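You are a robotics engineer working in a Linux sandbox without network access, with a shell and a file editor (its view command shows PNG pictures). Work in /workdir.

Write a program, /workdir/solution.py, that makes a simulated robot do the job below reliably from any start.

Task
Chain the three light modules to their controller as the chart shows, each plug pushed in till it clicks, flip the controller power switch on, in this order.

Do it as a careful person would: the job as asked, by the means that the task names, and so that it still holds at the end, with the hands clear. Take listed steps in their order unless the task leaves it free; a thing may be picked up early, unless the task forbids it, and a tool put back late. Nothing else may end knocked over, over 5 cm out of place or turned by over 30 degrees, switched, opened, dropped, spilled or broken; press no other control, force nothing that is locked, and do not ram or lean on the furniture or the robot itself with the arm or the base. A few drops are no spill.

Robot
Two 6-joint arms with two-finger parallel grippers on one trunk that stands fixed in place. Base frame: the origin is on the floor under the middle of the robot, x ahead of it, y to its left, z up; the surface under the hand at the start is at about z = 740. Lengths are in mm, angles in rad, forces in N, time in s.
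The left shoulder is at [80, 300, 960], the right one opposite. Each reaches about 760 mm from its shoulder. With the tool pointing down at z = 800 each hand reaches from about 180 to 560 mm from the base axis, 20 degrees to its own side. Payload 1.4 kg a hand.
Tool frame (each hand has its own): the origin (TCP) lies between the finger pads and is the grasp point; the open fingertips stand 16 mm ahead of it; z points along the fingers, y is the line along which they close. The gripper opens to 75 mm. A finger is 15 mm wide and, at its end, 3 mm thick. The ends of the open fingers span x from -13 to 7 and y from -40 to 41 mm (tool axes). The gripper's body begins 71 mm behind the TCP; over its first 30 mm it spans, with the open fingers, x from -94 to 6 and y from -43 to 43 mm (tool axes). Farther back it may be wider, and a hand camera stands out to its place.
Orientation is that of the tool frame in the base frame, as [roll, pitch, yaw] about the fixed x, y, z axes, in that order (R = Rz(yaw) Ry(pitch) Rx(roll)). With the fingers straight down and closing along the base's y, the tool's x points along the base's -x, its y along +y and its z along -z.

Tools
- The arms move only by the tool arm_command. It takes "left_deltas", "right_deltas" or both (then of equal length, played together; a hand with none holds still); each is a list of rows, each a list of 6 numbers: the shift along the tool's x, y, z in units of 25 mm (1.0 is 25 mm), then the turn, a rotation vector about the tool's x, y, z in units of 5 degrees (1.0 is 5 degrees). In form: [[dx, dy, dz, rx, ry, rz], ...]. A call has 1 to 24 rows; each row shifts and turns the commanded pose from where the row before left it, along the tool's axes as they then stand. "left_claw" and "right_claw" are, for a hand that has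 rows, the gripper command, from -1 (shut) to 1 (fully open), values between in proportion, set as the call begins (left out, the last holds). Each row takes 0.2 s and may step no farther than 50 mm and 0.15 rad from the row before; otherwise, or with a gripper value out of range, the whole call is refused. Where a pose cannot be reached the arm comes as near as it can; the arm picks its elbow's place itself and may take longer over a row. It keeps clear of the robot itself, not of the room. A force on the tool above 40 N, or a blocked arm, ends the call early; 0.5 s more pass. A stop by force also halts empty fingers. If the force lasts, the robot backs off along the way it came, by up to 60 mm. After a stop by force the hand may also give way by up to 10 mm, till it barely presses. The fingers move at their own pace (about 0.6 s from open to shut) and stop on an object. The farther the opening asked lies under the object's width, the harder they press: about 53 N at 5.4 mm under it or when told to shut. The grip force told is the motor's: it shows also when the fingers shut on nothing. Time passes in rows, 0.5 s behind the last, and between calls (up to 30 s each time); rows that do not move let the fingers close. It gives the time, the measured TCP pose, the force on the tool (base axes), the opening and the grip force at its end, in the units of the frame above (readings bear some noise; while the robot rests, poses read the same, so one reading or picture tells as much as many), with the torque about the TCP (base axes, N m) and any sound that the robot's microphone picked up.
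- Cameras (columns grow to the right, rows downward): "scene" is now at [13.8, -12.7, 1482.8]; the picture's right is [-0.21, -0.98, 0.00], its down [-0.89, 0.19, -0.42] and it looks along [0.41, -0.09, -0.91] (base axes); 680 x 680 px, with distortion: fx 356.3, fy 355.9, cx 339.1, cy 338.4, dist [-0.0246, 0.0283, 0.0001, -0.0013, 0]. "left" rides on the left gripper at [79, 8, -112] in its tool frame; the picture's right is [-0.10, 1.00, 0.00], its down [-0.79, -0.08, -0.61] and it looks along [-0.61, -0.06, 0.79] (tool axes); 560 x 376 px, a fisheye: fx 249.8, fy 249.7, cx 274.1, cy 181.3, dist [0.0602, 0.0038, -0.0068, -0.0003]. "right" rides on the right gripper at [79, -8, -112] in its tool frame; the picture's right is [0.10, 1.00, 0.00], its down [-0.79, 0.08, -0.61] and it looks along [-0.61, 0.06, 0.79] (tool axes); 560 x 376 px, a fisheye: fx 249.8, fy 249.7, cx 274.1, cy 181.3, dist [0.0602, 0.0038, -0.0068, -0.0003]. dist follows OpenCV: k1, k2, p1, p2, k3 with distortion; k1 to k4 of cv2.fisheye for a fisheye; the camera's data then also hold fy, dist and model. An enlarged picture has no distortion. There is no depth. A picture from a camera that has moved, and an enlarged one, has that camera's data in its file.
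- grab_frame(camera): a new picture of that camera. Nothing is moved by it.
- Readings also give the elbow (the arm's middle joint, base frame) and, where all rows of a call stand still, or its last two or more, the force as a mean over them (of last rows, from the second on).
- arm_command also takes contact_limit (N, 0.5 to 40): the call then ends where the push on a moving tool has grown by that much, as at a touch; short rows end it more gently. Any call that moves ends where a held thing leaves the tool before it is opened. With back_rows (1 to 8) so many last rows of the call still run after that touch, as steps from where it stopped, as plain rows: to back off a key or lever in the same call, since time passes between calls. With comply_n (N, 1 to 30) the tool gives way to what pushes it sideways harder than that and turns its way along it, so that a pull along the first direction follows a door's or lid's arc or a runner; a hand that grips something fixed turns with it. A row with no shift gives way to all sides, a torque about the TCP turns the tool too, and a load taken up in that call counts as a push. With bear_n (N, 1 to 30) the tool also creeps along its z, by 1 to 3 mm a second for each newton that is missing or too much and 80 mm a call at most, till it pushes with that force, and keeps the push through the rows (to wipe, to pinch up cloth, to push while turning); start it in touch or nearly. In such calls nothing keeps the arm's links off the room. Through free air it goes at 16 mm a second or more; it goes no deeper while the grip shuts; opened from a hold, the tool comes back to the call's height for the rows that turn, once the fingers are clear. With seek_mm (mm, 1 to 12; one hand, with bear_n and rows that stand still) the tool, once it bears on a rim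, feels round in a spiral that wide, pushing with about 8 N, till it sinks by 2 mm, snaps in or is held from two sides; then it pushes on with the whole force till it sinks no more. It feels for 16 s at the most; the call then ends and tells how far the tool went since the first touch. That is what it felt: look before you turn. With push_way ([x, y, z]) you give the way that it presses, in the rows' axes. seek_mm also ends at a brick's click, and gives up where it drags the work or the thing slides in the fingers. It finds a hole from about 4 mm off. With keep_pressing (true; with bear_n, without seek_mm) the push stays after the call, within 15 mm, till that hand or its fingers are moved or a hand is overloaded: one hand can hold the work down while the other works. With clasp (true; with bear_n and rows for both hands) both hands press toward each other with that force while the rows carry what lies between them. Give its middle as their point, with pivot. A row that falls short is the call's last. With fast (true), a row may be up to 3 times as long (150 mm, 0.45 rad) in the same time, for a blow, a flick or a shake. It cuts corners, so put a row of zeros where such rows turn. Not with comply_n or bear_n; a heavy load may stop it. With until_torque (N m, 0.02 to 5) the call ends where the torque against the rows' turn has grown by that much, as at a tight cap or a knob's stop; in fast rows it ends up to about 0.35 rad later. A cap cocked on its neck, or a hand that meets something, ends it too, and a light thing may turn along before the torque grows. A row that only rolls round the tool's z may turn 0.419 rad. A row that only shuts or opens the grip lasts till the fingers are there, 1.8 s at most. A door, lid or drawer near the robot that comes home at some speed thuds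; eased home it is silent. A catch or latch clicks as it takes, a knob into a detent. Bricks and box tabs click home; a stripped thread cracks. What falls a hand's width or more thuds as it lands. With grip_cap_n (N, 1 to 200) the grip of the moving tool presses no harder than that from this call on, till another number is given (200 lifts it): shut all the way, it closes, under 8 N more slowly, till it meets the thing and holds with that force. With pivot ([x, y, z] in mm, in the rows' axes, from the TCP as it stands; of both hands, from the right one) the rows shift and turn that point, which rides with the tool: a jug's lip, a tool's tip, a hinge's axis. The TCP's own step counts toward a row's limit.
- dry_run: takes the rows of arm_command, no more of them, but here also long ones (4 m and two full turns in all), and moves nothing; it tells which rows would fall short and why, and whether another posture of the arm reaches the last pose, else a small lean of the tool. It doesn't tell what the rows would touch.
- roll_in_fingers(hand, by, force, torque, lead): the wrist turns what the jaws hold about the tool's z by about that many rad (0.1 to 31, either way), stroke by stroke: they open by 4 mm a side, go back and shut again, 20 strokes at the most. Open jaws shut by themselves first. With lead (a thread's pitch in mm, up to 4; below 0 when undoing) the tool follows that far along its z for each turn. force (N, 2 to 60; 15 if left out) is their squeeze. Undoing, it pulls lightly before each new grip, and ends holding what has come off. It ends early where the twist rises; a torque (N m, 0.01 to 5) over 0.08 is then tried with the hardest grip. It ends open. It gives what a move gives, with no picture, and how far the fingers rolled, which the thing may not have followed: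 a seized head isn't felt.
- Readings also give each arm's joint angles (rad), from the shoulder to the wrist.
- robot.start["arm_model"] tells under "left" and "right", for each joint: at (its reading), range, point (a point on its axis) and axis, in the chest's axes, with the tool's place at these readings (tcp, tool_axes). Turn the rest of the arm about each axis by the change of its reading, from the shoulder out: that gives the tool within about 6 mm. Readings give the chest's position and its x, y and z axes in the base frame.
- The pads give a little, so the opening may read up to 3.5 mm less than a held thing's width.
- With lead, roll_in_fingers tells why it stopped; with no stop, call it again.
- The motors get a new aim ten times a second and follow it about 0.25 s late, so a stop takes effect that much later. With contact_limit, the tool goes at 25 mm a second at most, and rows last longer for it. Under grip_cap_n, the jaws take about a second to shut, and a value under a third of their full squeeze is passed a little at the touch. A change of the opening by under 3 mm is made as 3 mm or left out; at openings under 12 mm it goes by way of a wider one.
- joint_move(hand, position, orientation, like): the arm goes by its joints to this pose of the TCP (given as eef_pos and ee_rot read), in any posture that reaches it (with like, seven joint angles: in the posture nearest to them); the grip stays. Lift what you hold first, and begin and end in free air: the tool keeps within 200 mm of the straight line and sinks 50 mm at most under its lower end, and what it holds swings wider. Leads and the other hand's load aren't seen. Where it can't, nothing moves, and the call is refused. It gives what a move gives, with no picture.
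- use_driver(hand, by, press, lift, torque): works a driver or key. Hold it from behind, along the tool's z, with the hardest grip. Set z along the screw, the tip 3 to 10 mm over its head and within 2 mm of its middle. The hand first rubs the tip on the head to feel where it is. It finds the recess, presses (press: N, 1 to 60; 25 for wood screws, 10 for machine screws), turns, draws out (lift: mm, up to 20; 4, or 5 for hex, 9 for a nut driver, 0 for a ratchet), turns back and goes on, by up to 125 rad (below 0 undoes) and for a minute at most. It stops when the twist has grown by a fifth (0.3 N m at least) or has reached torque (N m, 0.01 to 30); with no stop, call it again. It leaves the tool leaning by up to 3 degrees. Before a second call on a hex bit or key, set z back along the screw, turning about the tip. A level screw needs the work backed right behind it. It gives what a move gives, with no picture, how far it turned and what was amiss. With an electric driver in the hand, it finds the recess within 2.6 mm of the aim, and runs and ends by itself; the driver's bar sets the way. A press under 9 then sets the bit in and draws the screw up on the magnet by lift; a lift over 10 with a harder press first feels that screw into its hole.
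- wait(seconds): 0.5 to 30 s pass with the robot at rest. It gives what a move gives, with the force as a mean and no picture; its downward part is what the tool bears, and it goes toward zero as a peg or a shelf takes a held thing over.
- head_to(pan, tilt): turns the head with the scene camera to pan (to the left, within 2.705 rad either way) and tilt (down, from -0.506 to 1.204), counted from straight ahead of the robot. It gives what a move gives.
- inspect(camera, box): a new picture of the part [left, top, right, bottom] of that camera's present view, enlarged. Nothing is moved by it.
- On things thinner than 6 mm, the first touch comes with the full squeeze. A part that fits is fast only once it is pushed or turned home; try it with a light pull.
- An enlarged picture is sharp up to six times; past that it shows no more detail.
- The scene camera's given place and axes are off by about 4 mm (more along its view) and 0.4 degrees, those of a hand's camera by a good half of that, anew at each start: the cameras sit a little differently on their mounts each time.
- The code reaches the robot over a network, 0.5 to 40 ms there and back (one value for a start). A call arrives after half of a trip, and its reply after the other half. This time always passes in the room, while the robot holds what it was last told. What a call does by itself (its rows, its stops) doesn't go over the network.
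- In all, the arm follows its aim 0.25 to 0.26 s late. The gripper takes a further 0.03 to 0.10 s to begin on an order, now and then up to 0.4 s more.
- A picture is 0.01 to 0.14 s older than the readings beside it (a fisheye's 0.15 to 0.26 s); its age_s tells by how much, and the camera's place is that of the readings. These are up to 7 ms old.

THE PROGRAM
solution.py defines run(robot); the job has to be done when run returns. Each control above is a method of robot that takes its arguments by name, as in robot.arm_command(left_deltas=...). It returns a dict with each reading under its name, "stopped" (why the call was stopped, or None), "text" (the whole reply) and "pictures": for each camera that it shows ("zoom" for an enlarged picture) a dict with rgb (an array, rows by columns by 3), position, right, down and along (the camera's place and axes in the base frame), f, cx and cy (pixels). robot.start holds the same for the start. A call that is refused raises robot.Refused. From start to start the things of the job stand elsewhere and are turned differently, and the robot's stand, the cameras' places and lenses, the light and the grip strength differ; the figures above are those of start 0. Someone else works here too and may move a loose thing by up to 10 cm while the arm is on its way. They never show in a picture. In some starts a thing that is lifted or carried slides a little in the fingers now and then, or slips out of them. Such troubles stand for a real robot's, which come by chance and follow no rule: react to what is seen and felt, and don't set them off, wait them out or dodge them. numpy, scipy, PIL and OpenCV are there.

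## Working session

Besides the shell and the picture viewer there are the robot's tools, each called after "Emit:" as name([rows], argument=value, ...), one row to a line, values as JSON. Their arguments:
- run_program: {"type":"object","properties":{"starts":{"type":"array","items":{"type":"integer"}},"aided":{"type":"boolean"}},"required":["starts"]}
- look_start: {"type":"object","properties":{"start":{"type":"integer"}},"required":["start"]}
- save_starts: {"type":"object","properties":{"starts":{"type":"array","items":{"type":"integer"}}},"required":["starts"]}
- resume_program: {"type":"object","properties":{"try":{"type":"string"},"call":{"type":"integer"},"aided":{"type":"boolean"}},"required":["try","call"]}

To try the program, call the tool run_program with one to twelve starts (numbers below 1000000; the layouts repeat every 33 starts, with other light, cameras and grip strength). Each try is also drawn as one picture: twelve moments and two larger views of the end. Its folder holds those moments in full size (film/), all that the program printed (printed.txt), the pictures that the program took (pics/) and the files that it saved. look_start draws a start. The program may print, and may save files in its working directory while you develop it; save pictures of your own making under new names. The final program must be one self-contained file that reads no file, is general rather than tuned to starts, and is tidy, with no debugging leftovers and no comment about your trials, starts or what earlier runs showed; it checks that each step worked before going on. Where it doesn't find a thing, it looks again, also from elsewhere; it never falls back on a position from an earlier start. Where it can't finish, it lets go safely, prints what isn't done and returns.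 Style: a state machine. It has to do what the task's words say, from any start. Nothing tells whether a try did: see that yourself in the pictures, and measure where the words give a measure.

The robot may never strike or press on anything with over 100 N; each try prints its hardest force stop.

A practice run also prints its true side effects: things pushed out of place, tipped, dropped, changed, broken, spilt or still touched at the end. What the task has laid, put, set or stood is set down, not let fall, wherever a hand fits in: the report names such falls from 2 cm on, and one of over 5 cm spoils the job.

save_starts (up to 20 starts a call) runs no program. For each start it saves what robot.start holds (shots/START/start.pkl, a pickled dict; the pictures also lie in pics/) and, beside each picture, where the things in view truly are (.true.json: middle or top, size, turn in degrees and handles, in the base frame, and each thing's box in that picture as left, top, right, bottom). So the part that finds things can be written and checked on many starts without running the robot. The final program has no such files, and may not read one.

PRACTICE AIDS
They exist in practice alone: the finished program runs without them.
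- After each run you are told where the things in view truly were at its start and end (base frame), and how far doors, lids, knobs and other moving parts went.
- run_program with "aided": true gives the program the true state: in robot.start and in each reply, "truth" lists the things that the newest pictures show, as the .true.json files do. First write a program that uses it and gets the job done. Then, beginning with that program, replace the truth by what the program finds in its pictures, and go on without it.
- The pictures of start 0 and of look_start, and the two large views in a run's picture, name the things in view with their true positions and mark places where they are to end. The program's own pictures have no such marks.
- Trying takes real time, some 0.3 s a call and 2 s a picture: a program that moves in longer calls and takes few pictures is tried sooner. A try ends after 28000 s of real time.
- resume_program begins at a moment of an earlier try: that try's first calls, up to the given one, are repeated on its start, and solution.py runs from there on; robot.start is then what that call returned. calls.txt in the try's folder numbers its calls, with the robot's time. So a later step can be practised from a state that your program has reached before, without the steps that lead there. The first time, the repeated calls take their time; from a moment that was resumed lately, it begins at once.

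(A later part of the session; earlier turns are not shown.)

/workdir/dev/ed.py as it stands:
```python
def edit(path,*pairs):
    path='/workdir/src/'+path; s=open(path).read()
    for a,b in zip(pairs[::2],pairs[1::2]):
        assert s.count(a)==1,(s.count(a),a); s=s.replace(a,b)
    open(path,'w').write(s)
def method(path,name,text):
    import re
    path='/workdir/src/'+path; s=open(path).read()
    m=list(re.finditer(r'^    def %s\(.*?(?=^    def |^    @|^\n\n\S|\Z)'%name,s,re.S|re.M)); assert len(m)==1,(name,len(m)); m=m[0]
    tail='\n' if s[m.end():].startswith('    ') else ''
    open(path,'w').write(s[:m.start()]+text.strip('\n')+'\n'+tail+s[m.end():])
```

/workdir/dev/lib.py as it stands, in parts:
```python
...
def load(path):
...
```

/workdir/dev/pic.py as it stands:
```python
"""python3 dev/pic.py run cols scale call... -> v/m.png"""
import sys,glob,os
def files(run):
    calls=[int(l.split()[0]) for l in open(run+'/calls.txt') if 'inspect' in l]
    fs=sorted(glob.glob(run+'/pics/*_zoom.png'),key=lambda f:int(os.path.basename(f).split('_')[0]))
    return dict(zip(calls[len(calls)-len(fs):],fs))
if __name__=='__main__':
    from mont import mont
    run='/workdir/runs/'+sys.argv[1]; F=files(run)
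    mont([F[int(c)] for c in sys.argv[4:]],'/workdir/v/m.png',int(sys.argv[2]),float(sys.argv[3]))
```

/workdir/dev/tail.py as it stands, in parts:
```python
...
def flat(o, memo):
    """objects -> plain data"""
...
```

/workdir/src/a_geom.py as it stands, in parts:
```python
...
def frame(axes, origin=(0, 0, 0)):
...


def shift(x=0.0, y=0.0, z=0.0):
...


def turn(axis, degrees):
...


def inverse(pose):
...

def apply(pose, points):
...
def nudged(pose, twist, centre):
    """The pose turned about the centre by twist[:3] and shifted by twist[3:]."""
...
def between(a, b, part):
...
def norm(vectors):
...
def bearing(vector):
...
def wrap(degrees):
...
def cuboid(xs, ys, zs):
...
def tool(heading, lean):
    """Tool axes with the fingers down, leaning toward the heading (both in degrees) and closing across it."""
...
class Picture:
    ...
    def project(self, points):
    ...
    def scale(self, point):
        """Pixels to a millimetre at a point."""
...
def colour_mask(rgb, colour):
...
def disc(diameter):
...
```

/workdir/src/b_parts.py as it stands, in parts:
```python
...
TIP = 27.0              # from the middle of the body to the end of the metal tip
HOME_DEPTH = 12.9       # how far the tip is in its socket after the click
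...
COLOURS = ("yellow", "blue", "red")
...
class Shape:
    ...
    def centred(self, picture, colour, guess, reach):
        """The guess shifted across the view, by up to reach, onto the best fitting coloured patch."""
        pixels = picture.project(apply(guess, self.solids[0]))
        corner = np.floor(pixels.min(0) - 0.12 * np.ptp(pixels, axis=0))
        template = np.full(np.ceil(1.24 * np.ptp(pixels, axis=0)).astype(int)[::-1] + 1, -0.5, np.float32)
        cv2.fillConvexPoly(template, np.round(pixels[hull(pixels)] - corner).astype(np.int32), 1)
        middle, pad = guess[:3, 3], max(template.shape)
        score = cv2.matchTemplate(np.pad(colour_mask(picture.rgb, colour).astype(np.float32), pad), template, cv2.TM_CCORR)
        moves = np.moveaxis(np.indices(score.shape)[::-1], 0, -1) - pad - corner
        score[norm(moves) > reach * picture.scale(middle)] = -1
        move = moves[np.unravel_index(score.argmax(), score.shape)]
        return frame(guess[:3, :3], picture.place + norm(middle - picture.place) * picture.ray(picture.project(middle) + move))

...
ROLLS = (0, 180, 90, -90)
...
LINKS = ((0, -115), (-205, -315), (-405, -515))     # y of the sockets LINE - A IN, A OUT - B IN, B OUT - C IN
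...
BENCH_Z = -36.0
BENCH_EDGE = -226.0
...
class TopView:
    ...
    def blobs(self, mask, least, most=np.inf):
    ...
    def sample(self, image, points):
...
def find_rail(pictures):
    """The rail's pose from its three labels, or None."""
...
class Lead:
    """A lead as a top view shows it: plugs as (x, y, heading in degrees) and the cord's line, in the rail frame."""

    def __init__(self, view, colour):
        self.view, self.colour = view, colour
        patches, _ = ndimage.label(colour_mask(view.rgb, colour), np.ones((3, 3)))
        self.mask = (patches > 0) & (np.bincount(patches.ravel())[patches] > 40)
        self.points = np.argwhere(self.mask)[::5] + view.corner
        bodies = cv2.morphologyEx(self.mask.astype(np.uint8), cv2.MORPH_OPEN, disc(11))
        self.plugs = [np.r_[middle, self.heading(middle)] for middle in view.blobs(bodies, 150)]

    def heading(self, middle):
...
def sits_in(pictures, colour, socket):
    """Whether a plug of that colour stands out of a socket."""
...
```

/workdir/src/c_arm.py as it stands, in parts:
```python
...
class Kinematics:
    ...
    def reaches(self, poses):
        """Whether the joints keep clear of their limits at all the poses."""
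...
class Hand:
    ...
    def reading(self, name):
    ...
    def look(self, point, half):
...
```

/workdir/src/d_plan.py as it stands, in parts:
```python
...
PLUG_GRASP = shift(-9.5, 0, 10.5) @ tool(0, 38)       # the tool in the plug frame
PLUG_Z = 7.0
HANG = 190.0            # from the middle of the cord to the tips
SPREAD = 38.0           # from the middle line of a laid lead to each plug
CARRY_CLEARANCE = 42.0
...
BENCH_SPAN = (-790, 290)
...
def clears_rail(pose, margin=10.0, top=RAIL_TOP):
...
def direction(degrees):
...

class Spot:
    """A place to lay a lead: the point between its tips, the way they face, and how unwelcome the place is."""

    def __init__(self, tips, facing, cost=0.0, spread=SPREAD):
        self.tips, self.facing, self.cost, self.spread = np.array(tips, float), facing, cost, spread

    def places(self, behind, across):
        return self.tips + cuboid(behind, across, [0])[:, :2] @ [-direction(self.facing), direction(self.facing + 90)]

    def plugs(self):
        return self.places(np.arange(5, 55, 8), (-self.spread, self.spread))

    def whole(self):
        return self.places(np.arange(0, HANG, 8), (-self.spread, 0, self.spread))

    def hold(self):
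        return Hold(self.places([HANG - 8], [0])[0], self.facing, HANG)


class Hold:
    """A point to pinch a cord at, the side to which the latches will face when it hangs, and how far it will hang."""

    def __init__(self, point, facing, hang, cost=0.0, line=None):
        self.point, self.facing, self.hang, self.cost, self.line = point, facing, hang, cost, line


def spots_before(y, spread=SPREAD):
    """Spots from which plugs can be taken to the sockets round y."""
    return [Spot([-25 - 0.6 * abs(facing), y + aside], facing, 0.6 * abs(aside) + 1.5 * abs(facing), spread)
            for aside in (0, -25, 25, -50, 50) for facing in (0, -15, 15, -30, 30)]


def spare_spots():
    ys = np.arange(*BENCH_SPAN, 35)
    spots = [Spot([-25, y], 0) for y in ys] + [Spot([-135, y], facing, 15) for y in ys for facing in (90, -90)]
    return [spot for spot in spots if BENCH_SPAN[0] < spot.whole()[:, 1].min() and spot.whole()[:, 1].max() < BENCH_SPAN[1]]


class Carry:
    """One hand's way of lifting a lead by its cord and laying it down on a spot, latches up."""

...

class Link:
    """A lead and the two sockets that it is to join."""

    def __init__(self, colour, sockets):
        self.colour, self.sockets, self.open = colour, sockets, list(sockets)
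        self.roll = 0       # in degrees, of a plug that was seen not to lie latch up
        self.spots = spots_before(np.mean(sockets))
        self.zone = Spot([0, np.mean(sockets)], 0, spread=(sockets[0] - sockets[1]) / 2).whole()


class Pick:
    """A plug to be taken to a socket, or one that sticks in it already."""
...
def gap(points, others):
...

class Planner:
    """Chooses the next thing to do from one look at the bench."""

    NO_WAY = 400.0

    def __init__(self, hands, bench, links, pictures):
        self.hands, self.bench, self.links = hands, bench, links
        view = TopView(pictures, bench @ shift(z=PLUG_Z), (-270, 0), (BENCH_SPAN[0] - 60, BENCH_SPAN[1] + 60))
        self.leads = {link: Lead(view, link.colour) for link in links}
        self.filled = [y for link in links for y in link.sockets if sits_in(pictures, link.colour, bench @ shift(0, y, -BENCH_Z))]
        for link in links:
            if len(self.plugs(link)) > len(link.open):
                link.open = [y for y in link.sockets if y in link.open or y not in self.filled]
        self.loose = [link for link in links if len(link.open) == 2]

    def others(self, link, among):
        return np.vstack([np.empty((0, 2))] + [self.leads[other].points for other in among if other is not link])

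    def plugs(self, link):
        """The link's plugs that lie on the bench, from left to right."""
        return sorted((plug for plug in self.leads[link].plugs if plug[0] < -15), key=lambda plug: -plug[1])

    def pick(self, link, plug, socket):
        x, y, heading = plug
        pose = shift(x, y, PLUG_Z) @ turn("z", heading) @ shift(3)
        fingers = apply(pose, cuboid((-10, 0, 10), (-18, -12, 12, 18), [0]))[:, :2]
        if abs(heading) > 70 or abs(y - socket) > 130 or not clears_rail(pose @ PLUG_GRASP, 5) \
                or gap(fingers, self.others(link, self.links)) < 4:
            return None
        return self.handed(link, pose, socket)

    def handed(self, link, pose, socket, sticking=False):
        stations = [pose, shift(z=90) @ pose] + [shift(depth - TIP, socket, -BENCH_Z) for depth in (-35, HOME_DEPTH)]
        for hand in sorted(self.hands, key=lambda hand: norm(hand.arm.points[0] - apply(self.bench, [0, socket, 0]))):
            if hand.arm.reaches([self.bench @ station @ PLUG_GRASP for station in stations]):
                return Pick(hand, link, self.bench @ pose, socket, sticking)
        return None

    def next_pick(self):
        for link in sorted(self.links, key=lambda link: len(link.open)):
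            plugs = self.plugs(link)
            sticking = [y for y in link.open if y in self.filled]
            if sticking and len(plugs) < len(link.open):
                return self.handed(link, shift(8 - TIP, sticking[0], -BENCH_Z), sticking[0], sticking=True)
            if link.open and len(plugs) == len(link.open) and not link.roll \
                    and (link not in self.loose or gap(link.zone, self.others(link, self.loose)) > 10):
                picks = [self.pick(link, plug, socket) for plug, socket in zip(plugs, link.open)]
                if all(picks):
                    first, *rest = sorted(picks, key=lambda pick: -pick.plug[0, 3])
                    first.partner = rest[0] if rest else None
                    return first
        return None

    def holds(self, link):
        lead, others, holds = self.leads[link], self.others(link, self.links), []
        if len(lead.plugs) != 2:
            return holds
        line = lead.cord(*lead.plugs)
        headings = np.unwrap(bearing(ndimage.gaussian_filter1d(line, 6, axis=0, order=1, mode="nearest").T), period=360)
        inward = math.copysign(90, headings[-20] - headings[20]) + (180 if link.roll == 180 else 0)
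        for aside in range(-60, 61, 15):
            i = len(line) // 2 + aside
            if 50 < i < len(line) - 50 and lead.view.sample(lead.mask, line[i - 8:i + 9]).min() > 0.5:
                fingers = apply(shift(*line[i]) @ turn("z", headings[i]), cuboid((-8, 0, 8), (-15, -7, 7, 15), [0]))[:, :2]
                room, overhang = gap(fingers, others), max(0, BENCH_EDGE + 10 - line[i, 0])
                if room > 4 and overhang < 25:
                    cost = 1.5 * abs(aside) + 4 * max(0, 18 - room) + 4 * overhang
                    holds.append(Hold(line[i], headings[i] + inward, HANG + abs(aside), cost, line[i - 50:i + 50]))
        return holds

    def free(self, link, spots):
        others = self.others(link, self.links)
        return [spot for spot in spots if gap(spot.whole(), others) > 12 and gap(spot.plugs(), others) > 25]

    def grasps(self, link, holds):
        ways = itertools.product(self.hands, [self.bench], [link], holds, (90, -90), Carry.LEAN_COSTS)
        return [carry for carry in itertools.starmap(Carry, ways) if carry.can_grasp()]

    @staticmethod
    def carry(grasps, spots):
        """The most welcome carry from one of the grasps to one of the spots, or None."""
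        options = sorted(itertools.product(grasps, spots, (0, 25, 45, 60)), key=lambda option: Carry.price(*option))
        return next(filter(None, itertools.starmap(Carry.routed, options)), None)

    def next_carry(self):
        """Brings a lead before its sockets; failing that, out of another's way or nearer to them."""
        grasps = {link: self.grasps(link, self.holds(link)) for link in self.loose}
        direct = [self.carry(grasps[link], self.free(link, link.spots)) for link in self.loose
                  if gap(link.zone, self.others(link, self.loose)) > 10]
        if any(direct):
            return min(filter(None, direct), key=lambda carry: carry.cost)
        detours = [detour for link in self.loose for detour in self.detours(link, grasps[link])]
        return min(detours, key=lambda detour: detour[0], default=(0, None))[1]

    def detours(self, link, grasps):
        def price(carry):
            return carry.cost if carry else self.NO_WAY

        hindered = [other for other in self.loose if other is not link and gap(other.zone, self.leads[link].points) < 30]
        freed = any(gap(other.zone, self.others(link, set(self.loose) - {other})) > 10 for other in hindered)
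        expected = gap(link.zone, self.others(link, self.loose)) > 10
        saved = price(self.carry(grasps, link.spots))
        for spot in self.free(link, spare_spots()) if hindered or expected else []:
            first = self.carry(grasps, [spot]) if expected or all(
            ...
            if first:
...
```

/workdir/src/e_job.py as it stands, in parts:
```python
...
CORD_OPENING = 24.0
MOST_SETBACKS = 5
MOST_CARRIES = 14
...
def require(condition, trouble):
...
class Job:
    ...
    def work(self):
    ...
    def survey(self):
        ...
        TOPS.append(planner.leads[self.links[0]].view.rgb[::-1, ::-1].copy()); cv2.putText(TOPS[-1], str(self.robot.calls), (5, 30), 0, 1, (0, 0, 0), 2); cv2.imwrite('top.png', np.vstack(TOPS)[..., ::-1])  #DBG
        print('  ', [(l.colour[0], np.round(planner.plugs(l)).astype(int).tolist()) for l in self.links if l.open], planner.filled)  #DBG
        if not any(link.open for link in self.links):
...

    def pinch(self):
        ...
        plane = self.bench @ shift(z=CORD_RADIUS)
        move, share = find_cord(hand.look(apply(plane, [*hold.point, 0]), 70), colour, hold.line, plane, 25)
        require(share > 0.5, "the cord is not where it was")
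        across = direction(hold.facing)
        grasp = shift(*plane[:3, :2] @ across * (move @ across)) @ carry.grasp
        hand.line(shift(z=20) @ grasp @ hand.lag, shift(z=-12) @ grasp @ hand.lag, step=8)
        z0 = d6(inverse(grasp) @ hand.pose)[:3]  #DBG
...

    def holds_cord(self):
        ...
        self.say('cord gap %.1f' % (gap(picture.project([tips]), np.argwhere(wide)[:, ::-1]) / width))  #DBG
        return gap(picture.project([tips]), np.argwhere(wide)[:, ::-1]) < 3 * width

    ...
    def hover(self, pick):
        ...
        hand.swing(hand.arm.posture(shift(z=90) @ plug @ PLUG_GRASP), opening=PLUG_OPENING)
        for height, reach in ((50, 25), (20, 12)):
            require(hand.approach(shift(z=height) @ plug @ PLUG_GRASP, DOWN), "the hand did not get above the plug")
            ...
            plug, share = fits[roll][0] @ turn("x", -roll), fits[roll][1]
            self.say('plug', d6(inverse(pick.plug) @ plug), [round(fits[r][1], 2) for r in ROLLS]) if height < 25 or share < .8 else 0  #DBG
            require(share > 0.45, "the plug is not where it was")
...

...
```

View /workdir/v/m.png

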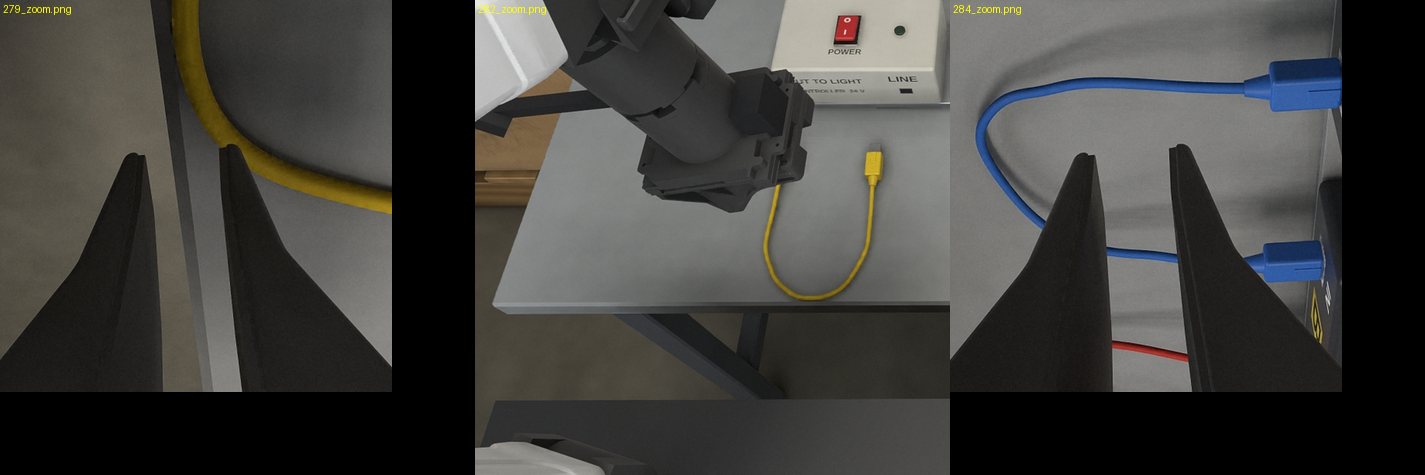

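```bash
cd /workdir/dev; python3 - <<'E'
from ed import *
method('b_parts.py','cord','''
    def cord(self, start, end=None):
        """The cord's line, a point each millimetre, to the end or as far as it lies on the bench. It bridges short gaps."""
        cost = 1 + 60 * (1 - cv2.GaussianBlur(self.mask.astype(np.float32), (0, 0), 1.5)) ** 4
        index = np.arange(cost.size).reshape(cost.shape)
        pairs = [(index[:-1], index[1:], 1), (index[:, :-1], index[:, 1:], 1),
                 (index[:-1, :-1], index[1:, 1:], 2 ** 0.5), (index[:-1, 1:], index[1:, :-1], 2 ** 0.5)]
        a, b, length = (np.concatenate([np.broadcast_to(pair[i], pair[0].shape).ravel() for pair in pairs]) for i in range(3))
        graph = sparse.csr_matrix((length * (cost.flat[a] + cost.flat[b]) / 2, (a, b)), (cost.size, cost.size))
        points, cells = np.argwhere(self.mask) + self.view.corner, index[self.mask]
        first = cells[norm(points - start[:2]).argmin()]
        far, previous = dijkstra(graph, directed=False, indices=first, return_predecessors=True)
        merit = np.where((points[:, 0] > BENCH_EDGE) & (far[cells] < 900), far[cells], 0) if end is None else -norm(points - end[:2])
        path = [cells[merit.argmax()]]
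        while path[-1] != first:
            path.append(previous[path[-1]])
        line = ndimage.gaussian_filter1d(np.c_[np.unravel_index(path[::-1], cost.shape)] + self.view.corner, 3, axis=0, mode="nearest")
        along = np.r_[0, np.cumsum(norm(np.diff(line, axis=0)))]
        return np.stack([np.interp(np.arange(along[-1] + 1), along, line[:, i]) for i in range(2)], 1)

    def shows(self, points):
        return self.view.sample(self.mask, points) > 0.5
''')
edit('b_parts.py',
'''        self.plugs = [np.r_[middle, self.heading(middle)] for middle in view.blobs(bodies, 150)]
''','''        middles = [middle for middle in view.blobs(bodies, 150) if BENCH_EDGE < middle[0] < -15][:2]
        self.plugs = [np.r_[middle, self.heading(middle)] for middle in sorted(middles, key=lambda middle: -middle[1])]
''',
'''"""A lead as a top view shows it: plugs as (x, y, heading in degrees) and the cord's line, in the rail frame."""''',
'''"""A lead as a top view shows it. Its plugs on the bench are (x, y, heading in degrees), from left to right."""''',
'''        score[norm(moves) > reach * picture.scale(middle)] = -1
''','''        way = norm(moves) / (reach * picture.scale(middle))
        score = np.where(way > 1, -1, score * (1 - 0.2 * way))
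''')
s=open('/workdir/src/d_plan.py').read()
i,j=s.index('class Spot:'),s.index('class Link:')
s=s[:i]+'''class Spot:
    """A place to lay a lead: the point between its tips, the way they face, and how unwelcome the place is."""

    def __init__(self, tips, facing, cost=0.0, spread=SPREAD):
        self.tips, self.facing, self.cost, self.spread = np.array(tips, float), facing, cost, spread

    def places(self, behind, across):
        return self.tips + cuboid(behind, across, [0])[:, :2] @ [-direction(self.facing), direction(self.facing + 90)]

    def plugs(self):
        return self.places(np.arange(5, 55, 8), (-self.spread, self.spread))

    def whole(self):
        return self.places(np.arange(0, HANG, 8), (-self.spread, 0, self.spread))

    def hold(self):
        return Hold(self.places([HANG - 8], [0])[0], self.facing + 90, self.facing, HANG)


class Hold:
    """A point to pinch a cord at, the cord's heading there, the side to which the latches will face when it hangs,
    and how far it will hang."""

    def __init__(self, point, heading, facing, hang, cost=0.0, line=None):
        self.point, self.heading, self.facing, self.hang, self.cost, self.line = point, heading, facing, hang, cost, line


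def spots_before(y):
    """Spots from which plugs can be taken to the sockets round y."""
    return [Spot([-17 - 0.6 * abs(facing), y + aside], facing, 0.6 * abs(aside) + 1.5 * abs(facing))
            for aside in (0, -25, 25, -50, 50) for facing in (0, -15, 15, -30, 30)]


def spare_spots():
    ys = np.arange(*BENCH_SPAN, 35)
    spots = [Spot([-17, y], 0) for y in ys] + [Spot([-125, y], facing, 15) for y in ys for facing in (90, -90)]
    return [spot for spot in spots if BENCH_SPAN[0] < spot.whole()[:, 1].min() and spot.whole()[:, 1].max() < BENCH_SPAN[1]]


class Carry:
    """One hand's way of lifting a lead by its cord and laying it down on a spot, latches up."""

    LEAN_COSTS = {12: 0, 0: 5, -15: 15, 24: 20, 36: 60}

    def __init__(self, hand, bench, link, hold, reverse, lean):
        self.hand, self.bench, self.link, self.hold = hand, bench, link, hold
        self.heading, self.lean = hold.heading + reverse, lean
        self.cost = hold.cost + self.LEAN_COSTS[lean]
        self.shoulder = apply(inverse(bench), hand.arm.points[0])[:2]
        self.grasp = self.pose(hold.point, 0, self.heading, 0)
        if hold.point[0] < BENCH_EDGE + 22:     # the outer finger has to close above the bench's edge
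            self.grasp = nudged(self.grasp, np.r_[0.2 * bench[:3, 1], 0, 0, 0], apply(bench, [*hold.point, 0]))
        self.lift = self.transit = self.lay = None

    def pose(self, point, height, heading, bank):
        """The fingertips at a point; the tool banks away from the shoulder about the cord, for reach."""
        bank *= math.sin(math.radians(bearing(point - self.shoulder) - heading))
        return (self.bench @ shift(*point, height) @ turn("z", heading) @ turn("x", bank) @ tool(0, self.lean)
                @ shift(-min(6, max(-6, self.lean / 4)), 0, -16))

    def can_grasp(self):
        return self.hand.arm.reaches([self.grasp, shift(z=70) @ self.grasp]) and clears_rail(inverse(self.bench) @ self.grasp)

    def price(self, spot, bank):
        return self.cost + spot.cost + 0.3 * bank

    def routed(self, spot, bank):
        """A copy with the lift, the transit and the laying down laid out; None if the arm cannot follow them.
        A lead that hangs unevenly needs more room than the bench's depth gives."""
        hang, ahead, least = self.hold.hang, direction(spot.facing), wrap(spot.facing - self.hold.facing)
        top, heading = hang + CARRY_CLEARANCE, self.heading + least
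        if hang > HANG + 15 and abs(spot.facing) < 90 or not self.hand.arm.reaches([self.pose(spot.tips, hang - 8, heading, bank)]):
            return None
        first, last = np.clip(self.hold.point, [-140, -np.inf], [-90, np.inf]), spot.tips - 50 * ahead
        carry = copy.copy(self)
        carry.cost = self.price(spot, bank)
        carry.spot, carry.bank = spot, bank  #DBG
        carry.lift = [self.pose(self.hold.point, 40, self.heading, 0), self.pose(first, top, self.heading, bank)]
        carry.lay = [self.pose(spot.tips - 35 * ahead, hang + 8, heading, bank)]
        carry.lay += [self.pose(spot.tips - (hang - 8) * math.sin(a) * ahead, 14 + (hang - 22) * math.cos(a), heading,
                                bank * (0.5 + 0.5 * math.cos(a))) for a in np.linspace(0, math.pi / 2, 7)]
        for swing in (least, least - math.copysign(360, least))[:len(self.link.open)]:
            carry.transit = [self.pose(first + part * (last - first), top, self.heading + part * swing, bank)
                             for part in np.linspace(0, 1, 7)[1:]]
            if self.hand.arm.reaches(carry.transit + carry.lift + carry.lay + [between(*carry.lift, 0.5)]):
                return carry if clears_rail(inverse(self.bench) @ carry.lay[-1]) else None
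        return None


'''+s[j:]
i=s.index('class Planner:')
s=s[:i]+'''class Planner:
    """Chooses the next thing to do from one look at the bench."""

    NO_WAY = 400.0

    def __init__(self, hands, bench, links, pictures):
        self.hands, self.bench, self.links = hands, bench, links
        view = TopView(pictures, bench @ shift(z=PLUG_Z), (-270, 0), (BENCH_SPAN[0] - 60, BENCH_SPAN[1] + 60))
        self.leads = {link: Lead(view, link.colour) for link in links}
        self.filled = [y for link in links for y in link.sockets if sits_in(pictures, link.colour, bench @ shift(0, y, -BENCH_Z))]
        for link in links:
            if len(self.leads[link].plugs) > len(link.open):
                link.open = [y for y in link.sockets if y in link.open or y not in self.filled]
        self.loose = [link for link in links if len(link.open) == 2]
        self.lines = {link: self.line(link) for link in links if link.open}

    def line(self, link):
        """The cord's line from the plug that is home, or else from one on the bench."""
        lead = self.leads[link]
        ends = [np.array([-20, y]) for y in link.sockets if y not in link.open] or lead.plugs
        return lead.cord(*ends) if ends and len(lead.points) else np.empty((0, 2))

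    def others(self, link, among):
        return np.vstack([np.empty((0, 2))] + [self.leads[other].points for other in among if other is not link])

    def has_room(self, link):
        return gap(link.zone, self.others(link, self.loose)) > 10

    def under(self, link, other):
        """Whether the other lead covers this one's cord somewhere."""
        line = self.lines[link]
        return other is not link and (self.leads[other].shows(line) & ~self.leads[link].shows(line)).sum() > 1

    def pinned(self, link):
        return any(self.under(link, other) and not self.under(other, link) for other in self.loose)

    def next_pick(self):
        for link in sorted(self.links, key=lambda link: len(link.open)):
            plugs = self.leads[link].plugs
            sticking = [y for y in link.open if y in self.filled]
            if sticking and len(plugs) < len(link.open):
                return self.handed(link, shift(8 - TIP, sticking[0], -BENCH_Z), sticking[0], sticking=True)
            if link.open and len(plugs) == len(link.open) and not link.roll \\
                    and (link not in self.loose or self.has_room(link) and not self.pinned(link)):
                picks = [self.pick(link, plug, socket) for plug, socket in zip(plugs, link.open)]
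                if all(picks):
                    first, *rest = sorted(picks, key=lambda pick: -pick.plug[0, 3])
                    first.partner = rest[0] if rest else None
                    return first
        return None

    def pick(self, link, plug, socket):
        x, y, heading = plug
        pose = shift(x, y, PLUG_Z) @ turn("z", heading) @ shift(3)
        fingers = apply(pose, cuboid((-10, 0, 10), (-18, -12, 12, 18), [0]))[:, :2]
        plugged = cuboid(np.arange(-80, 0, 10), self.filled, [0]).reshape(-1, 3)[:, :2]
        if abs(heading) > 70 or abs(y - socket) > 130 or not clears_rail(pose @ PLUG_GRASP, 5) \\
                or gap(fingers, self.others(link, self.links)) < 4 or gap(fingers, plugged) < 15:
            return None
        return self.handed(link, pose, socket)

    def handed(self, link, pose, socket, sticking=False):
        stations = [pose, shift(z=90) @ pose] + [shift(depth - TIP, socket, -BENCH_Z) for depth in (-35, HOME_DEPTH)]
        for hand in sorted(self.hands, key=lambda hand: norm(hand.arm.points[0] - apply(self.bench, [0, socket, 0]))):
            if hand.arm.reaches([self.bench @ station @ PLUG_GRASP for station in stations]):
                return Pick(hand, link, self.bench @ pose, socket, sticking)
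        return None

    def next_carry(self):
        """Fetches in a lead that hangs off the bench, or a lead's last plug. Else brings a lead before its sockets;
        failing that, out of another's way or nearer to them."""
        grasps = {link: self.grasps(link, self.holds(link)) for link in self.lines}
        for link in self.lines:
            spots = []
            if link not in self.loose:
                spots = spots_before(link.open[0])
            elif len(self.leads[link].plugs) < 2 and not self.pinned(link):
                spots = self.free(link, spare_spots())
            if carry := self.carry(grasps[link], spots):
                return carry
        movable = [link for link in self.loose if not self.pinned(link)]
        direct = [self.carry(grasps[link], self.free(link, link.spots)) for link in movable if self.has_room(link)]
        if any(direct):
            return min(filter(None, direct), key=lambda carry: carry.cost)
        detours = [detour for link in movable for detour in self.detours(link, grasps[link])]
        return min(detours, key=lambda detour: detour[0], default=(0, None))[1]

    def holds(self, link):
        """A loose lead is best held in the middle, one that is plugged in just behind its free plug."""
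        lead, line, others, holds = self.leads[link], self.lines[link], self.others(link, self.links), []
        if len(line) < 60:
            return holds
        headings = np.unwrap(bearing(ndimage.gaussian_filter1d(line, 6, axis=0, order=1, mode="nearest").T), period=360)
        inward = math.copysign(90, headings[-20] - headings[20]) + (180 if link.roll == 180 else 0)
        middle = len(line) // 2 if len(lead.plugs) == 2 else int(HANG - TIP)
        for i in range(middle % 15 + 15, len(line) - 8, 15):
            fingers = apply(shift(*line[i]) @ turn("z", headings[i]), cuboid((-8, 0, 8), (-15, -7, 7, 15), [0]))[:, :2]
            room, overhang = gap(fingers, others), max(0, BENCH_EDGE + 10 - line[i, 0])
            if room < 4 or overhang > 20 or gap(line[[i]], [plug[:2] for plug in lead.plugs]) < 42 or not lead.shows(line[i - 8:i + 9]).all():
                continue
            cost, stretch = 4 * max(0, 18 - room) + 4 * overhang, line[max(0, i - 70):i + 70]
            if link in self.loose:
                aside = abs(i - middle)
                holds.append(Hold(line[i], headings[i], headings[i] + inward, HANG + min(aside, 45), cost + 1.5 * aside, stretch))
            elif i > 160:
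                hang = min(len(line) - i + 13, 110) if lead.plugs else 110
                holds.append(Hold(line[i], headings[i], headings[i], hang, cost + len(line) - i, stretch))
        return holds

    def free(self, link, spots):
        others = self.others(link, self.links)
        return [spot for spot in spots if gap(spot.whole(), others) > 12 and gap(spot.plugs(), others) > 25]

    def grasps(self, link, holds):
        ways = itertools.product(self.hands, [self.bench], [link], holds, (0, 180), Carry.LEAN_COSTS)
        grasps = [carry for carry in itertools.starmap(Carry, ways) if carry.can_grasp()]
        least = min((carry.cost for carry in grasps), default=0)
        return [carry for carry in grasps if carry.cost < least + 100]

    @staticmethod
    def carry(grasps, spots):
        """The most welcome carry from one of the grasps to one of the spots, or None."""
        options = sorted(itertools.product(grasps, spots, (0, 25, 45, 60)), key=lambda option: Carry.price(*option))
        return next(filter(None, itertools.starmap(Carry.routed, options)), None)

    def detours(self, link, grasps):
        """Carries to spare spots, each with what it adds to the work."""
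        def price(carry):
            return carry.cost if carry else self.NO_WAY

        rest, expected = set(self.loose) - {link}, self.has_room(link)
        hindered = {other for other in rest if gap(other.zone, self.leads[link].points) < 30 or self.under(other, link)}
        waiting = {other for other in hindered if gap(other.zone, self.others(other, rest)) > 10}
        saved = price(self.carry(grasps, link.spots))
        for spot in self.free(link, spare_spots()) if hindered or expected else []:
            if first := self.carry(grasps, [spot]):
                second = self.carry(self.grasps(link, [spot.hold()]), link.spots)
                blocked = set() if expected and second else {other for other in rest if gap(other.zone, spot.whole()) < 35}
                useful = waiting - blocked or expected and second
                yield first.cost + price(second) - saved + 100 * len(blocked) + (0 if useful else self.NO_WAY), first
'''
open('/workdir/src/d_plan.py','w').write(s)
edit('e_job.py','np.round(planner.plugs(l))','np.round(planner.leads[l].plugs)',
'''hand.look(apply(plane, [*hold.point, 0]), 70), colour, hold.line, plane, 25)
        require(share > 0.5, "the cord is not where it was")
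        across = direction(hold.facing)
        grasp = shift(*plane[:3, :2] @ across * (move @ across)) @ carry.grasp
''','''hand.look(apply(plane, [*hold.point, 0]), 110), colour, hold.line, plane, 35)
        require(share > 0.55, "the cord is not where it was")
        grasp = shift(*plane[:3, :2] @ move) @ carry.grasp
''',
'''        return gap(picture.project([tips])''','''        return 0.2 < hand.reading("opening") < 6 and gap(picture.project([tips])''',
'((50, 25), (20, 12))','((50, 42), (20, 12))','[round(fits[r][1], 2) for r in ROLLS]',"' '.join('%.2f' % fits[r][1] for r in ROLLS)")
E
cd ..; cat > dev/o5.py <<'E'
"""simulate the planner's sequence on the saved layouts, painting laid leads"""
exec(open('/workdir/dev/lib.py').read())
from multiprocessing import Pool
class Rb: pass
rb=Rb(); rb.start=pickle.load(open('/workdir/shots/14/start.pkl','rb'))
H=[Hand(rb,s) for s in ('left','right')]
RGB=dict(yellow=(220,190,40),blue=(40,80,190),red=(200,40,40))
def paint(view,colour,pts,plugs):
    P=lambda p:(np.array(p)-view.corner)[...,::-1].round().astype(np.int32)
    cv2.polylines(view.rgb,[P(pts)],False,RGB[colour],4)
    for x,y,h in plugs: cv2.fillConvexPoly(view.rgb,P(apply(shift(x,y)@turn('z',h),[[-14,-8,0],[14,-8,0],[14,8,0],[-14,8,0]])[:,:2]),RGB[colour])
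def one(d):
    global TopView
    P=[load(d+'/pics/00%d_zoom.png'%i) for i in (6,7,8)]; t0=time.time(); TV=TopView
    rail=find_rail(P); L=[Link(c,s) for c,s in zip(COLOURS,LINKS)]; bench=rail@shift(z=BENCH_Z)
    view=TV(P,bench@shift(z=PLUG_Z),(-270,0),(BENCH_SPAN[0]-60,BENCH_SPAN[1]+60)); TopView=lambda *a:view; out=[]
    def wipe(c): view.rgb[cv2.dilate(colour_mask(view.rgb,c).astype(np.uint8),disc(3))>0]=130
    for step in range(14):
        if not any(l.open for l in L): break
        pl=Planner(H,bench,L,[])
        if step==0: out.append(''.join(a.colour[0]+'<'+b.colour[0]+' ' for a in L for b in L if pl.under(a,b)))
        c=pl.next_pick() or pl.next_carry()
        if c is None: out.append('STUCK'); break
        l=c.link; wipe(l.colour)
        if isinstance(c,Pick):
            l.open=[]; a,b=l.sockets; paint(view,l.colour,[[0,a],[-120,a],[-165,(a+b)/2],[-120,b],[0,b]],[]); out.append('['+l.colour[0]+']')
        else:
            s=c.spot; t=np.linspace(-np.pi/2,np.pi/2,12); a=c.hold.hang-HANG
            pts=[s.places([27],[-38])[0]]+[s.places([152+a+38*np.cos(u)],[38*np.sin(u)])[0] for u in t]+[s.places([27+2*a],[38])[0]]
            paint(view,l.colour,pts,[(*pts[0],s.facing),(*pts[-1],s.facing)])
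            out.append('%s%s a%d l%d b%d c%d>%d/%d'%(l.colour[0],c.hand.side[0].upper(),a,c.lean,c.bank,c.cost,s.tips[1],s.facing))
    TopView=TV
    return d.split('start')[-1]+' '+'; '.join(out)+' t%d'%(time.time()-t0)
if __name__=='__main__':
    ds=sorted(glob.glob('/workdir/runs/01[45]_*'),key=lambda d:int(d.split('start')[-1]))
    with Pool(4) as p:
        for r in p.imap(one,[d for d in ds if os.path.exists(d+'/pics/008_zoom.png')]): print(r,flush=True)
E
nproc; ls -d runs/01[345]_* | tr '\n' ' '; cd dev; OMP_NUM_THREADS=1 timeout 560 python3 o5.py
```

```text
2
runs/013_start47 runs/014_start1 runs/014_start13 runs/014_start17 runs/014_start2 runs/014_start21 runs/014_start24 runs/014_start27 runs/014_start3 runs/014_start31 runs/014_start32 runs/014_start5 runs/014_start8 runs/015_start0 runs/015_start13 runs/015_start19 runs/015_start21 runs/015_start26 runs/015_start30 0 ; rR a15 l12 b25 c30>-720/0; yR a0 l12 b25 c52>-57/30; yL a0 l12 b25 c7>-57/0; [y]; bR a0 l24 b0 c20>-260/0; [b]; rR a0 l12 b0 c11>-460/0; [r] t9multiprocessing.pool.RemoteTraceback: 
"""
Traceback (most recent call last):
  File "/workdir/dev/o5.py", line 15, in one
    rail=find_rail(P); L=[Link(c,s) for c,s in zip(COLOURS,LINKS)]; bench=rail@shift(z=BENCH_Z)
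                                                                          ~~~~^~~~~~~~~~~~~~~~~
ValueError: matmul: Input operand 0 does not have enough dimensions (has 0, gufunc core with signature (n?,k),(k,m?)->(n?,m?) requires 1)
"""

The above exception was the direct cause of the following exception:

Traceback (most recent call last):
  File "/workdir/dev/o5.py", line 37, in <module>
    for r in p.imap(one,[d for d in ds if os.path.exists(d+'/pics/008_zoom.png')]): print(r,flush=True)
             ~~~~~~^^^^^^^^^^^^^^^^^^^^^^^^^^^^^^^^^^^^^^^^^^^^^^^^^^^^^^^^^^^^^^^
ValueError: matmul: Input operand 0 does not have enough dimensions (has 0, gufunc core with signature (n?,k),(k,m?)->(n?,m?) requires 1)
```

```bash
cd /workdir/dev; python3 - <<'E'
s=open('o5.py').read()
s=s.replace("P=[load(d+'/pics/00%d_zoom.png'%i) for i in (6,7,8)]","P=[load(f) for f in sorted(glob.glob(d+'/pics/*_zoom.png'))[:3]]")
s=s.replace("ds=sorted(glob.glob('/workdir/runs/01[45]_*'),key=lambda d:int(d.split('start')[-1]))","ds={int(d.split('start')[-1])%33:d for a in sys.argv[1:] for d in glob.glob('/workdir/runs/%s*'%a)}; ds=[ds[k] for k in sorted(ds)]")
s=s.replace("Pool(4)","Pool(2)").replace("[d for d in ds if os.path.exists(d+'/pics/008_zoom.png')]","ds")
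open('o5.py','w').write(s)
E
OMP_NUM_THREADS=1 timeout 560 python3 o5.py 015 026
```

```text
0 ; rR a15 l12 b25 c30>-720/0; yR a0 l12 b25 c52>-57/30; yL a0 l12 b25 c7>-57/0; [y]; bR a0 l24 b0 c20>-260/0; [b]; rR a0 l12 b0 c11>-460/0; [r] t4
2 y<b ; rR a0 l12 b25 c7>-720/0; bR a15 l36 b60 c120>85/0; rR a0 l12 b25 c7>-460/0; [r]; yR a0 l12 b25 c52>-57/30; yL a0 l12 b25 c7>-57/0; [y]; bL a0 l12 b60 c44>-235/0; [b] t4
4 ; bR a45 l12 b25 c135>-755/-90; rR a15 l36 b0 c82>-440/0; yR a0 l24 b25 c72>-57/30; bR a0 l12 b0 c0>-260/0; [b]; [r]; yR a0 l12 b25 c7>-57/0; [y] t4
8 ; yR a0 l12 b25 c7>-650/0; bR a0 l12 b25 c7>-260/0; [b]; rR a15 l24 b25 c50>-460/0; [r]; yR a15 l12 b45 c36>-57/0; [y] t3
13 y<b b<y ; bR a45 l12 b25 c90>-755/-90; yR a0 l12 b45 c28>155/90; bR a0 l12 b0 c0>-260/0; [b]; rR a0 l24 b0 c20>-460/0; [r]; yL a0 l12 b25 c7>-57/0; [y] t5
19 ; yR a0 l12 b25 c7>-720/0; bR a15 l24 b0 c42>-260/0; [b]; rR a0 l12 b25 c7>-460/0; [r]; yR a15 l12 b60 c40>-57/0; [y] t3
21 y<b b<y ; yR a0 l12 b25 c22>-615/0; bR a0 l12 b25 c7>-260/0; [b]; rR a0 l12 b25 c7>-460/0; [r]; yR a15 l12 b45 c36>-57/0; [y] t3
26 r<y ; yL a0 l12 b45 c13>85/0; bR a0 l24 b0 c20>-260/0; [b]; rR a0 l12 b25 c7>-460/0; [r]; yL a0 l12 b0 c0>-57/0; [y] t3
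30 ; yR a0 l24 b25 c72>-57/30; yR a0 l12 b25 c7>-57/0; [y]; bR a15 l24 b0 c42>-260/0; [b]; rR a15 l12 b25 c60>-460/0; [r] t2
```

```bash
cd /workdir/dev; python3 - <<'E'
from ed import *
edit('d_plan.py','-17 - 0.6 * abs(facing)','-17 - 0.9 * abs(facing)','price(second) - saved +','price(second) - saved / 2 +')
edit('e_job.py','MOST_SETBACKS = 5','MOST_SETBACKS = 6')
E
OMP_NUM_THREADS=1 timeout 560 python3 o5.py 015 026; cd ..; ./mk
```

```text
0 ; rR a15 l12 b25 c30>-720/0; yR a0 l0 b25 c57>-57/30; [y]; bR a0 l24 b0 c20>-260/0; [b]; rR a0 l12 b0 c11>-460/0; [r] t3
2 y<b ; rR a0 l12 b25 c7>-720/0; bR a15 l36 b60 c120>85/0; rR a0 l12 b25 c7>-460/0; [r]; yR a0 l12 b25 c52>-57/30; [y]; bL a0 l12 b60 c44>-235/0; [b] t4
4 ; bR a45 l12 b25 c135>-755/-90; bR a0 l12 b25 c7>-685/0; rR a15 l36 b0 c82>-460/0; [r]; yR a0 l24 b25 c72>-57/30; [y]; bR a0 l0 b25 c12>-260/0; [b] t4
8 ; yR a0 l12 b25 c7>-650/0; bR a0 l12 b25 c7>-260/0; [b]; rR a15 l24 b25 c50>-460/0; [r]; yR a15 l12 b45 c36>-57/0; [y] t3
13 y<b b<y ; bR a45 l12 b25 c90>-755/-90; bR a0 l12 b0 c0>-615/0; rR a0 l24 b0 c20>-460/0; [r]; yR a15 l12 b45 c44>-57/0; [y]; bR a0 l0 b0 c5>-260/0; [b] t5
19 ; rR a0 l12 b25 c7>-720/0; yR a0 l0 b25 c57>-57/30; [y]; bR a15 l24 b0 c42>-260/0; [b]; rR a0 l12 b25 c7>-460/0; [r] t3
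21 y<b b<y ; rR a0 l12 b25 c7>-685/0; yR a0 l12 b25 c67>-57/30; [y]; bR a0 l12 b25 c7>-260/0; [b]; rR a0 l12 b25 c7>-460/0; [r] t3
26 r<y ; yL a0 l12 b45 c13>85/0; bR a0 l24 b0 c20>-260/0; [b]; rR a0 l12 b25 c7>-460/0; [r]; yL a0 l12 b0 c0>-57/0; [y] t2
30 ; yR a0 l24 b25 c72>-57/30; [y]; bR a15 l24 b0 c42>-260/0; [b]; rR a15 l12 b25 c60>-460/0; [r] t1
1352 solution.py
```

Emit:
run_program(starts=[2,4,50,54,64,65], aided=true)

```text
start 2: the program ran to its end; ended at 422 s after 285 calls; force stops 0; side effects: none; picture: runs/027_start2/film.png
truly, at the start (base frame, mm): yellow patch lead middle [373.0, -218.0, 743.0]; yellow plug middle [346.0, -113.0, 747.0], turned -13.0 degrees; yellow plug middle [445.0, -140.0, 747.0], turned -14.0 degrees; blue patch lead middle [404.0, -253.0, 746.0]; blue plug middle [454.0, -352.0, 747.0], turned 179.0 degrees; blue plug middle [336.0, -339.0, 747.0], turned 170.0 degrees; red patch lead middle [394.0, 57.0, 743.0]; red plug middle [339.0, 148.0, 747.0], turned 3.0 degrees; red plug middle [439.0, 153.0, 747.0], turned 3.0 degrees; controller power switch middle [555.0, 170.0, 819.0], turned to -7.0 degrees (shut -7.0, open 7.0); wiring chart middle [788.0, -101.0, 873.0], turned -95.0 degrees
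truly, at the end (base frame, mm): yellow patch lead middle [356.0, -621.0, 743.0]; yellow plug middle [443.0, -547.0, 747.0], turned -79.0 degrees; yellow plug middle [452.0, -675.0, 747.0], turned -87.0 degrees; blue patch lead middle [334.0, 204.0, 744.0]; blue plug middle [444.0, 222.0, 747.0], turned -112.0 degrees; blue plug middle [390.0, 105.0, 747.0], turned -120.0 degrees; red patch lead middle [401.0, -350.0, 761.0]; red plug middle [492.0, -295.0, 776.0], turned -90.0 degrees; red plug middle [492.0, -405.0, 776.0], turned -90.0 degrees; controller power switch middle [555.0, 170.0, 819.0], turned to -7.0 degrees (shut -7.0, open 7.0)
truly, parts that move: controller power switch turns from -7 (shut) to 7 (open) degrees: -7 at the start, -7 to -7 on the way, -7 at the end

start 4: the program ran to its end; ended at 440 s after 330 calls; force stops 0; side effects: none; picture: runs/027_start4/film.png
truly, at the start (base frame, mm): yellow patch lead middle [413.0, -222.0, 743.0]; yellow plug middle [340.0, -145.0, 747.0], turned 14.0 degrees; yellow plug middle [437.0, -119.0, 747.0], turned 16.0 degrees; blue patch lead middle [450.0, -324.0, 743.0]; blue plug middle [468.0, -428.0, 747.0], turned 162.0 degrees; blue plug middle [373.0, -398.0, 747.0], turned 162.0 degrees; red patch lead middle [430.0, 52.0, 743.0]; red plug middle [333.0, 96.0, 747.0], turned 37.0 degrees; red plug middle [413.0, 157.0, 747.0], turned 37.0 degrees; controller power switch middle [555.0, 120.0, 819.0], turned to -7.0 degrees (shut -7.0, open 7.0); wiring chart middle [818.0, -250.0, 873.0], turned -77.0 degrees
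truly, at the end (base frame, mm): yellow patch lead middle [401.0, 3.0, 761.0]; yellow plug middle [492.0, 60.0, 776.0], turned -90.0 degrees; yellow plug middle [492.0, -55.0, 776.0], turned -90.0 degrees; blue patch lead middle [402.0, -202.0, 759.0]; blue plug middle [492.0, -145.0, 776.0], turned -90.0 degrees; blue plug middle [492.0, -255.0, 776.0], turned -90.0 degrees; red patch lead middle [400.0, -401.0, 761.0]; red plug middle [492.0, -345.0, 776.0], turned -88.0 degrees; red plug middle [492.0, -455.0, 776.0], turned -90.0 degrees; controller power switch middle [555.0, 120.0, 819.0], turned to 7.0 degrees (shut -7.0, open 7.0)
truly, parts that move: controller power switch turns from -7 (shut) to 7 (open) degrees: -7 at the start, -7 to 7 on the way, 7 at the end

start 50: the program ran to its end; ended at 464 s after 372 calls; force stops 0; side effects: none; picture: runs/027_start50/film.png
truly, at the start (base frame, mm): yellow patch lead middle [396.0, -158.0, 745.0]; yellow plug middle [356.0, -61.0, 747.0], turned -8.0 degrees; yellow plug middle [458.0, -69.0, 747.0], turned -6.0 degrees; blue patch lead middle [383.0, -196.0, 745.0]; blue plug middle [454.0, -273.0, 747.0], turned -164.0 degrees; blue plug middle [369.0, -298.0, 747.0], turned -159.0 degrees; red patch lead middle [367.0, 29.0, 743.0]; red plug middle [324.0, 126.0, 747.0], turned -5.0 degrees; red plug middle [424.0, 118.0, 747.0], turned -5.0 degrees; controller power switch middle [555.0, 220.0, 819.0], turned to -7.0 degrees (shut -7.0, open 7.0); wiring chart middle [817.0, -146.0, 873.0], turned -92.0 degrees
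truly, at the end (base frame, mm): yellow patch lead middle [400.0, 102.0, 760.0]; yellow plug middle [491.0, 160.0, 776.0], turned -89.0 degrees; yellow plug middle [492.0, 45.0, 776.0], turned -90.0 degrees; blue patch lead middle [400.0, -100.0, 761.0]; blue plug middle [492.0, -45.0, 776.0], turned -90.0 degrees; blue plug middle [492.0, -155.0, 776.0], turned -90.0 degrees; red patch lead middle [401.0, -300.0, 760.0]; red plug middle [492.0, -245.0, 776.0], turned -90.0 degrees; red plug middle [492.0, -355.0, 775.0], turned -90.0 degrees; controller power switch middle [555.0, 220.0, 819.0], turned to 7.0 degrees (shut -7.0, open 7.0)
truly, parts that move: controller power switch turns from -7 (shut) to 7 (open) degrees: -7 at the start, -7 to 7 on the way, 7 at the end

start 54: the program ran to its end; ended at 549 s after 395 calls; force stops 1, the hardest at 40 N; side effects: none; picture: runs/027_start54/film.png
truly, at the start (base frame, mm): yellow patch lead middle [476.0, -207.0, 745.0]; yellow plug middle [447.0, -114.0, 748.0], turned -14.0 degrees; yellow plug middle [527.0, -114.0, 747.0], turned -2.0 degrees; blue patch lead middle [392.0, -251.0, 744.0]; blue plug middle [445.0, -328.0, 748.0], turned -180.0 degrees; blue plug middle [379.0, -355.0, 747.0], turned -158.0 degrees; red patch lead middle [445.0, 0.0, 743.0]; red plug middle [417.0, 103.0, 747.0], turned -13.0 degrees; red plug middle [515.0, 80.0, 747.0], turned -13.0 degrees; controller power switch middle [605.0, 170.0, 819.0], turned to -7.0 degrees (shut -7.0, open 7.0)
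truly, at the end (base frame, mm): yellow patch lead middle [451.0, 53.0, 760.0]; yellow plug middle [542.0, 110.0, 776.0], turned -90.0 degrees; yellow plug middle [542.0, -5.0, 776.0], turned -90.0 degrees; blue patch lead middle [451.0, -151.0, 758.0]; blue plug middle [542.0, -95.0, 775.0], turned -90.0 degrees; blue plug middle [542.0, -205.0, 776.0], turned -90.0 degrees; red patch lead middle [451.0, -350.0, 760.0]; red plug middle [542.0, -295.0, 775.0], turned -90.0 degrees; red plug middle [542.0, -405.0, 776.0], turned -90.0 degrees; controller power switch middle [605.0, 170.0, 819.0], turned to 7.0 degrees (shut -7.0, open 7.0)
truly, parts that move: controller power switch turns from -7 (shut) to 7 (open) degrees: -7 at the start, -7 to 7 on the way, 7 at the end

start 64: the program ran to its end; ended at 631 s after 487 calls; force stops 0; side effects: none; picture: runs/027_start64/film.png
truly, at the start (base frame, mm): yellow patch lead middle [446.0, -207.0, 744.0]; yellow plug middle [379.0, -125.0, 748.0], turned 11.0 degrees; yellow plug middle [478.0, -105.0, 747.0], turned 10.0 degrees; blue patch lead middle [426.0, -216.0, 744.0]; blue plug middle [482.0, -307.0, 748.0], turned -176.0 degrees; blue plug middle [382.0, -312.0, 747.0], turned -176.0 degrees; red patch lead middle [463.0, 145.0, 743.0]; red plug middle [421.0, 243.0, 747.0], turned -5.0 degrees; red plug middle [521.0, 234.0, 747.0], turned -5.0 degrees; controller power switch middle [605.0, 170.0, 819.0], turned to -7.0 degrees (shut -7.0, open 7.0)
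truly, at the end (base frame, mm): yellow patch lead middle [451.0, 51.0, 761.0]; yellow plug middle [542.0, 110.0, 776.0], turned -90.0 degrees; yellow plug middle [542.0, -5.0, 776.0], turned -89.0 degrees; blue patch lead middle [451.0, -150.0, 760.0]; blue plug middle [542.0, -95.0, 776.0], turned -90.0 degrees; blue plug middle [542.0, -205.0, 775.0], turned -90.0 degrees; red patch lead middle [451.0, -350.0, 761.0]; red plug middle [542.0, -295.0, 776.0], turned -90.0 degrees; red plug middle [542.0, -405.0, 776.0], turned -90.0 degrees; controller power switch middle [605.0, 170.0, 819.0], turned to 7.0 degrees (shut -7.0, open 7.0)
truly, parts that move: controller power switch turns from -7 (shut) to 7 (open) degrees: -7 at the start, -7 to 7 on the way, 7 at the end

start 65: the program ran to its end; ended at 530 s after 393 calls; force stops 1, the hardest at 40 N; side effects: none; picture: runs/027_start65/film.png
truly, at the start (base frame, mm): yellow patch lead middle [458.0, -182.0, 743.0]; yellow plug middle [414.0, -85.0, 747.0], turned -4.0 degrees; yellow plug middle [514.0, -92.0, 747.0], turned -4.0 degrees; blue patch lead middle [427.0, -267.0, 745.0]; blue plug middle [504.0, -340.0, 747.0], turned -162.0 degrees; blue plug middle [409.0, -371.0, 747.0], turned -161.0 degrees; red patch lead middle [480.0, 153.0, 743.0]; red plug middle [408.0, 230.0, 747.0], turned 15.0 degrees; red plug middle [504.0, 256.0, 747.0], turned 15.0 degrees; controller power switch middle [605.0, 170.0, 819.0], turned to -7.0 degrees (shut -7.0, open 7.0)
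truly, at the end (base frame, mm): yellow patch lead middle [451.0, 53.0, 761.0]; yellow plug middle [542.0, 110.0, 776.0], turned -90.0 degrees; yellow plug middle [542.0, -5.0, 776.0], turned -90.0 degrees; blue patch lead middle [451.0, -150.0, 761.0]; blue plug middle [542.0, -95.0, 776.0], turned -90.0 degrees; blue plug middle [542.0, -205.0, 776.0], turned -90.0 degrees; red patch lead middle [450.0, -350.0, 761.0]; red plug middle [542.0, -295.0, 776.0], turned -90.0 degrees; red plug middle [542.0, -405.0, 776.0], turned -90.0 degrees; controller power switch middle [605.0, 170.0, 819.0], turned to 7.0 degrees (shut -7.0, open 7.0)
truly, parts that move: controller power switch turns from -7 (shut) to 7 (open) degrees: -7 at the start, -7 to 7 on the way, 7 at the end
```

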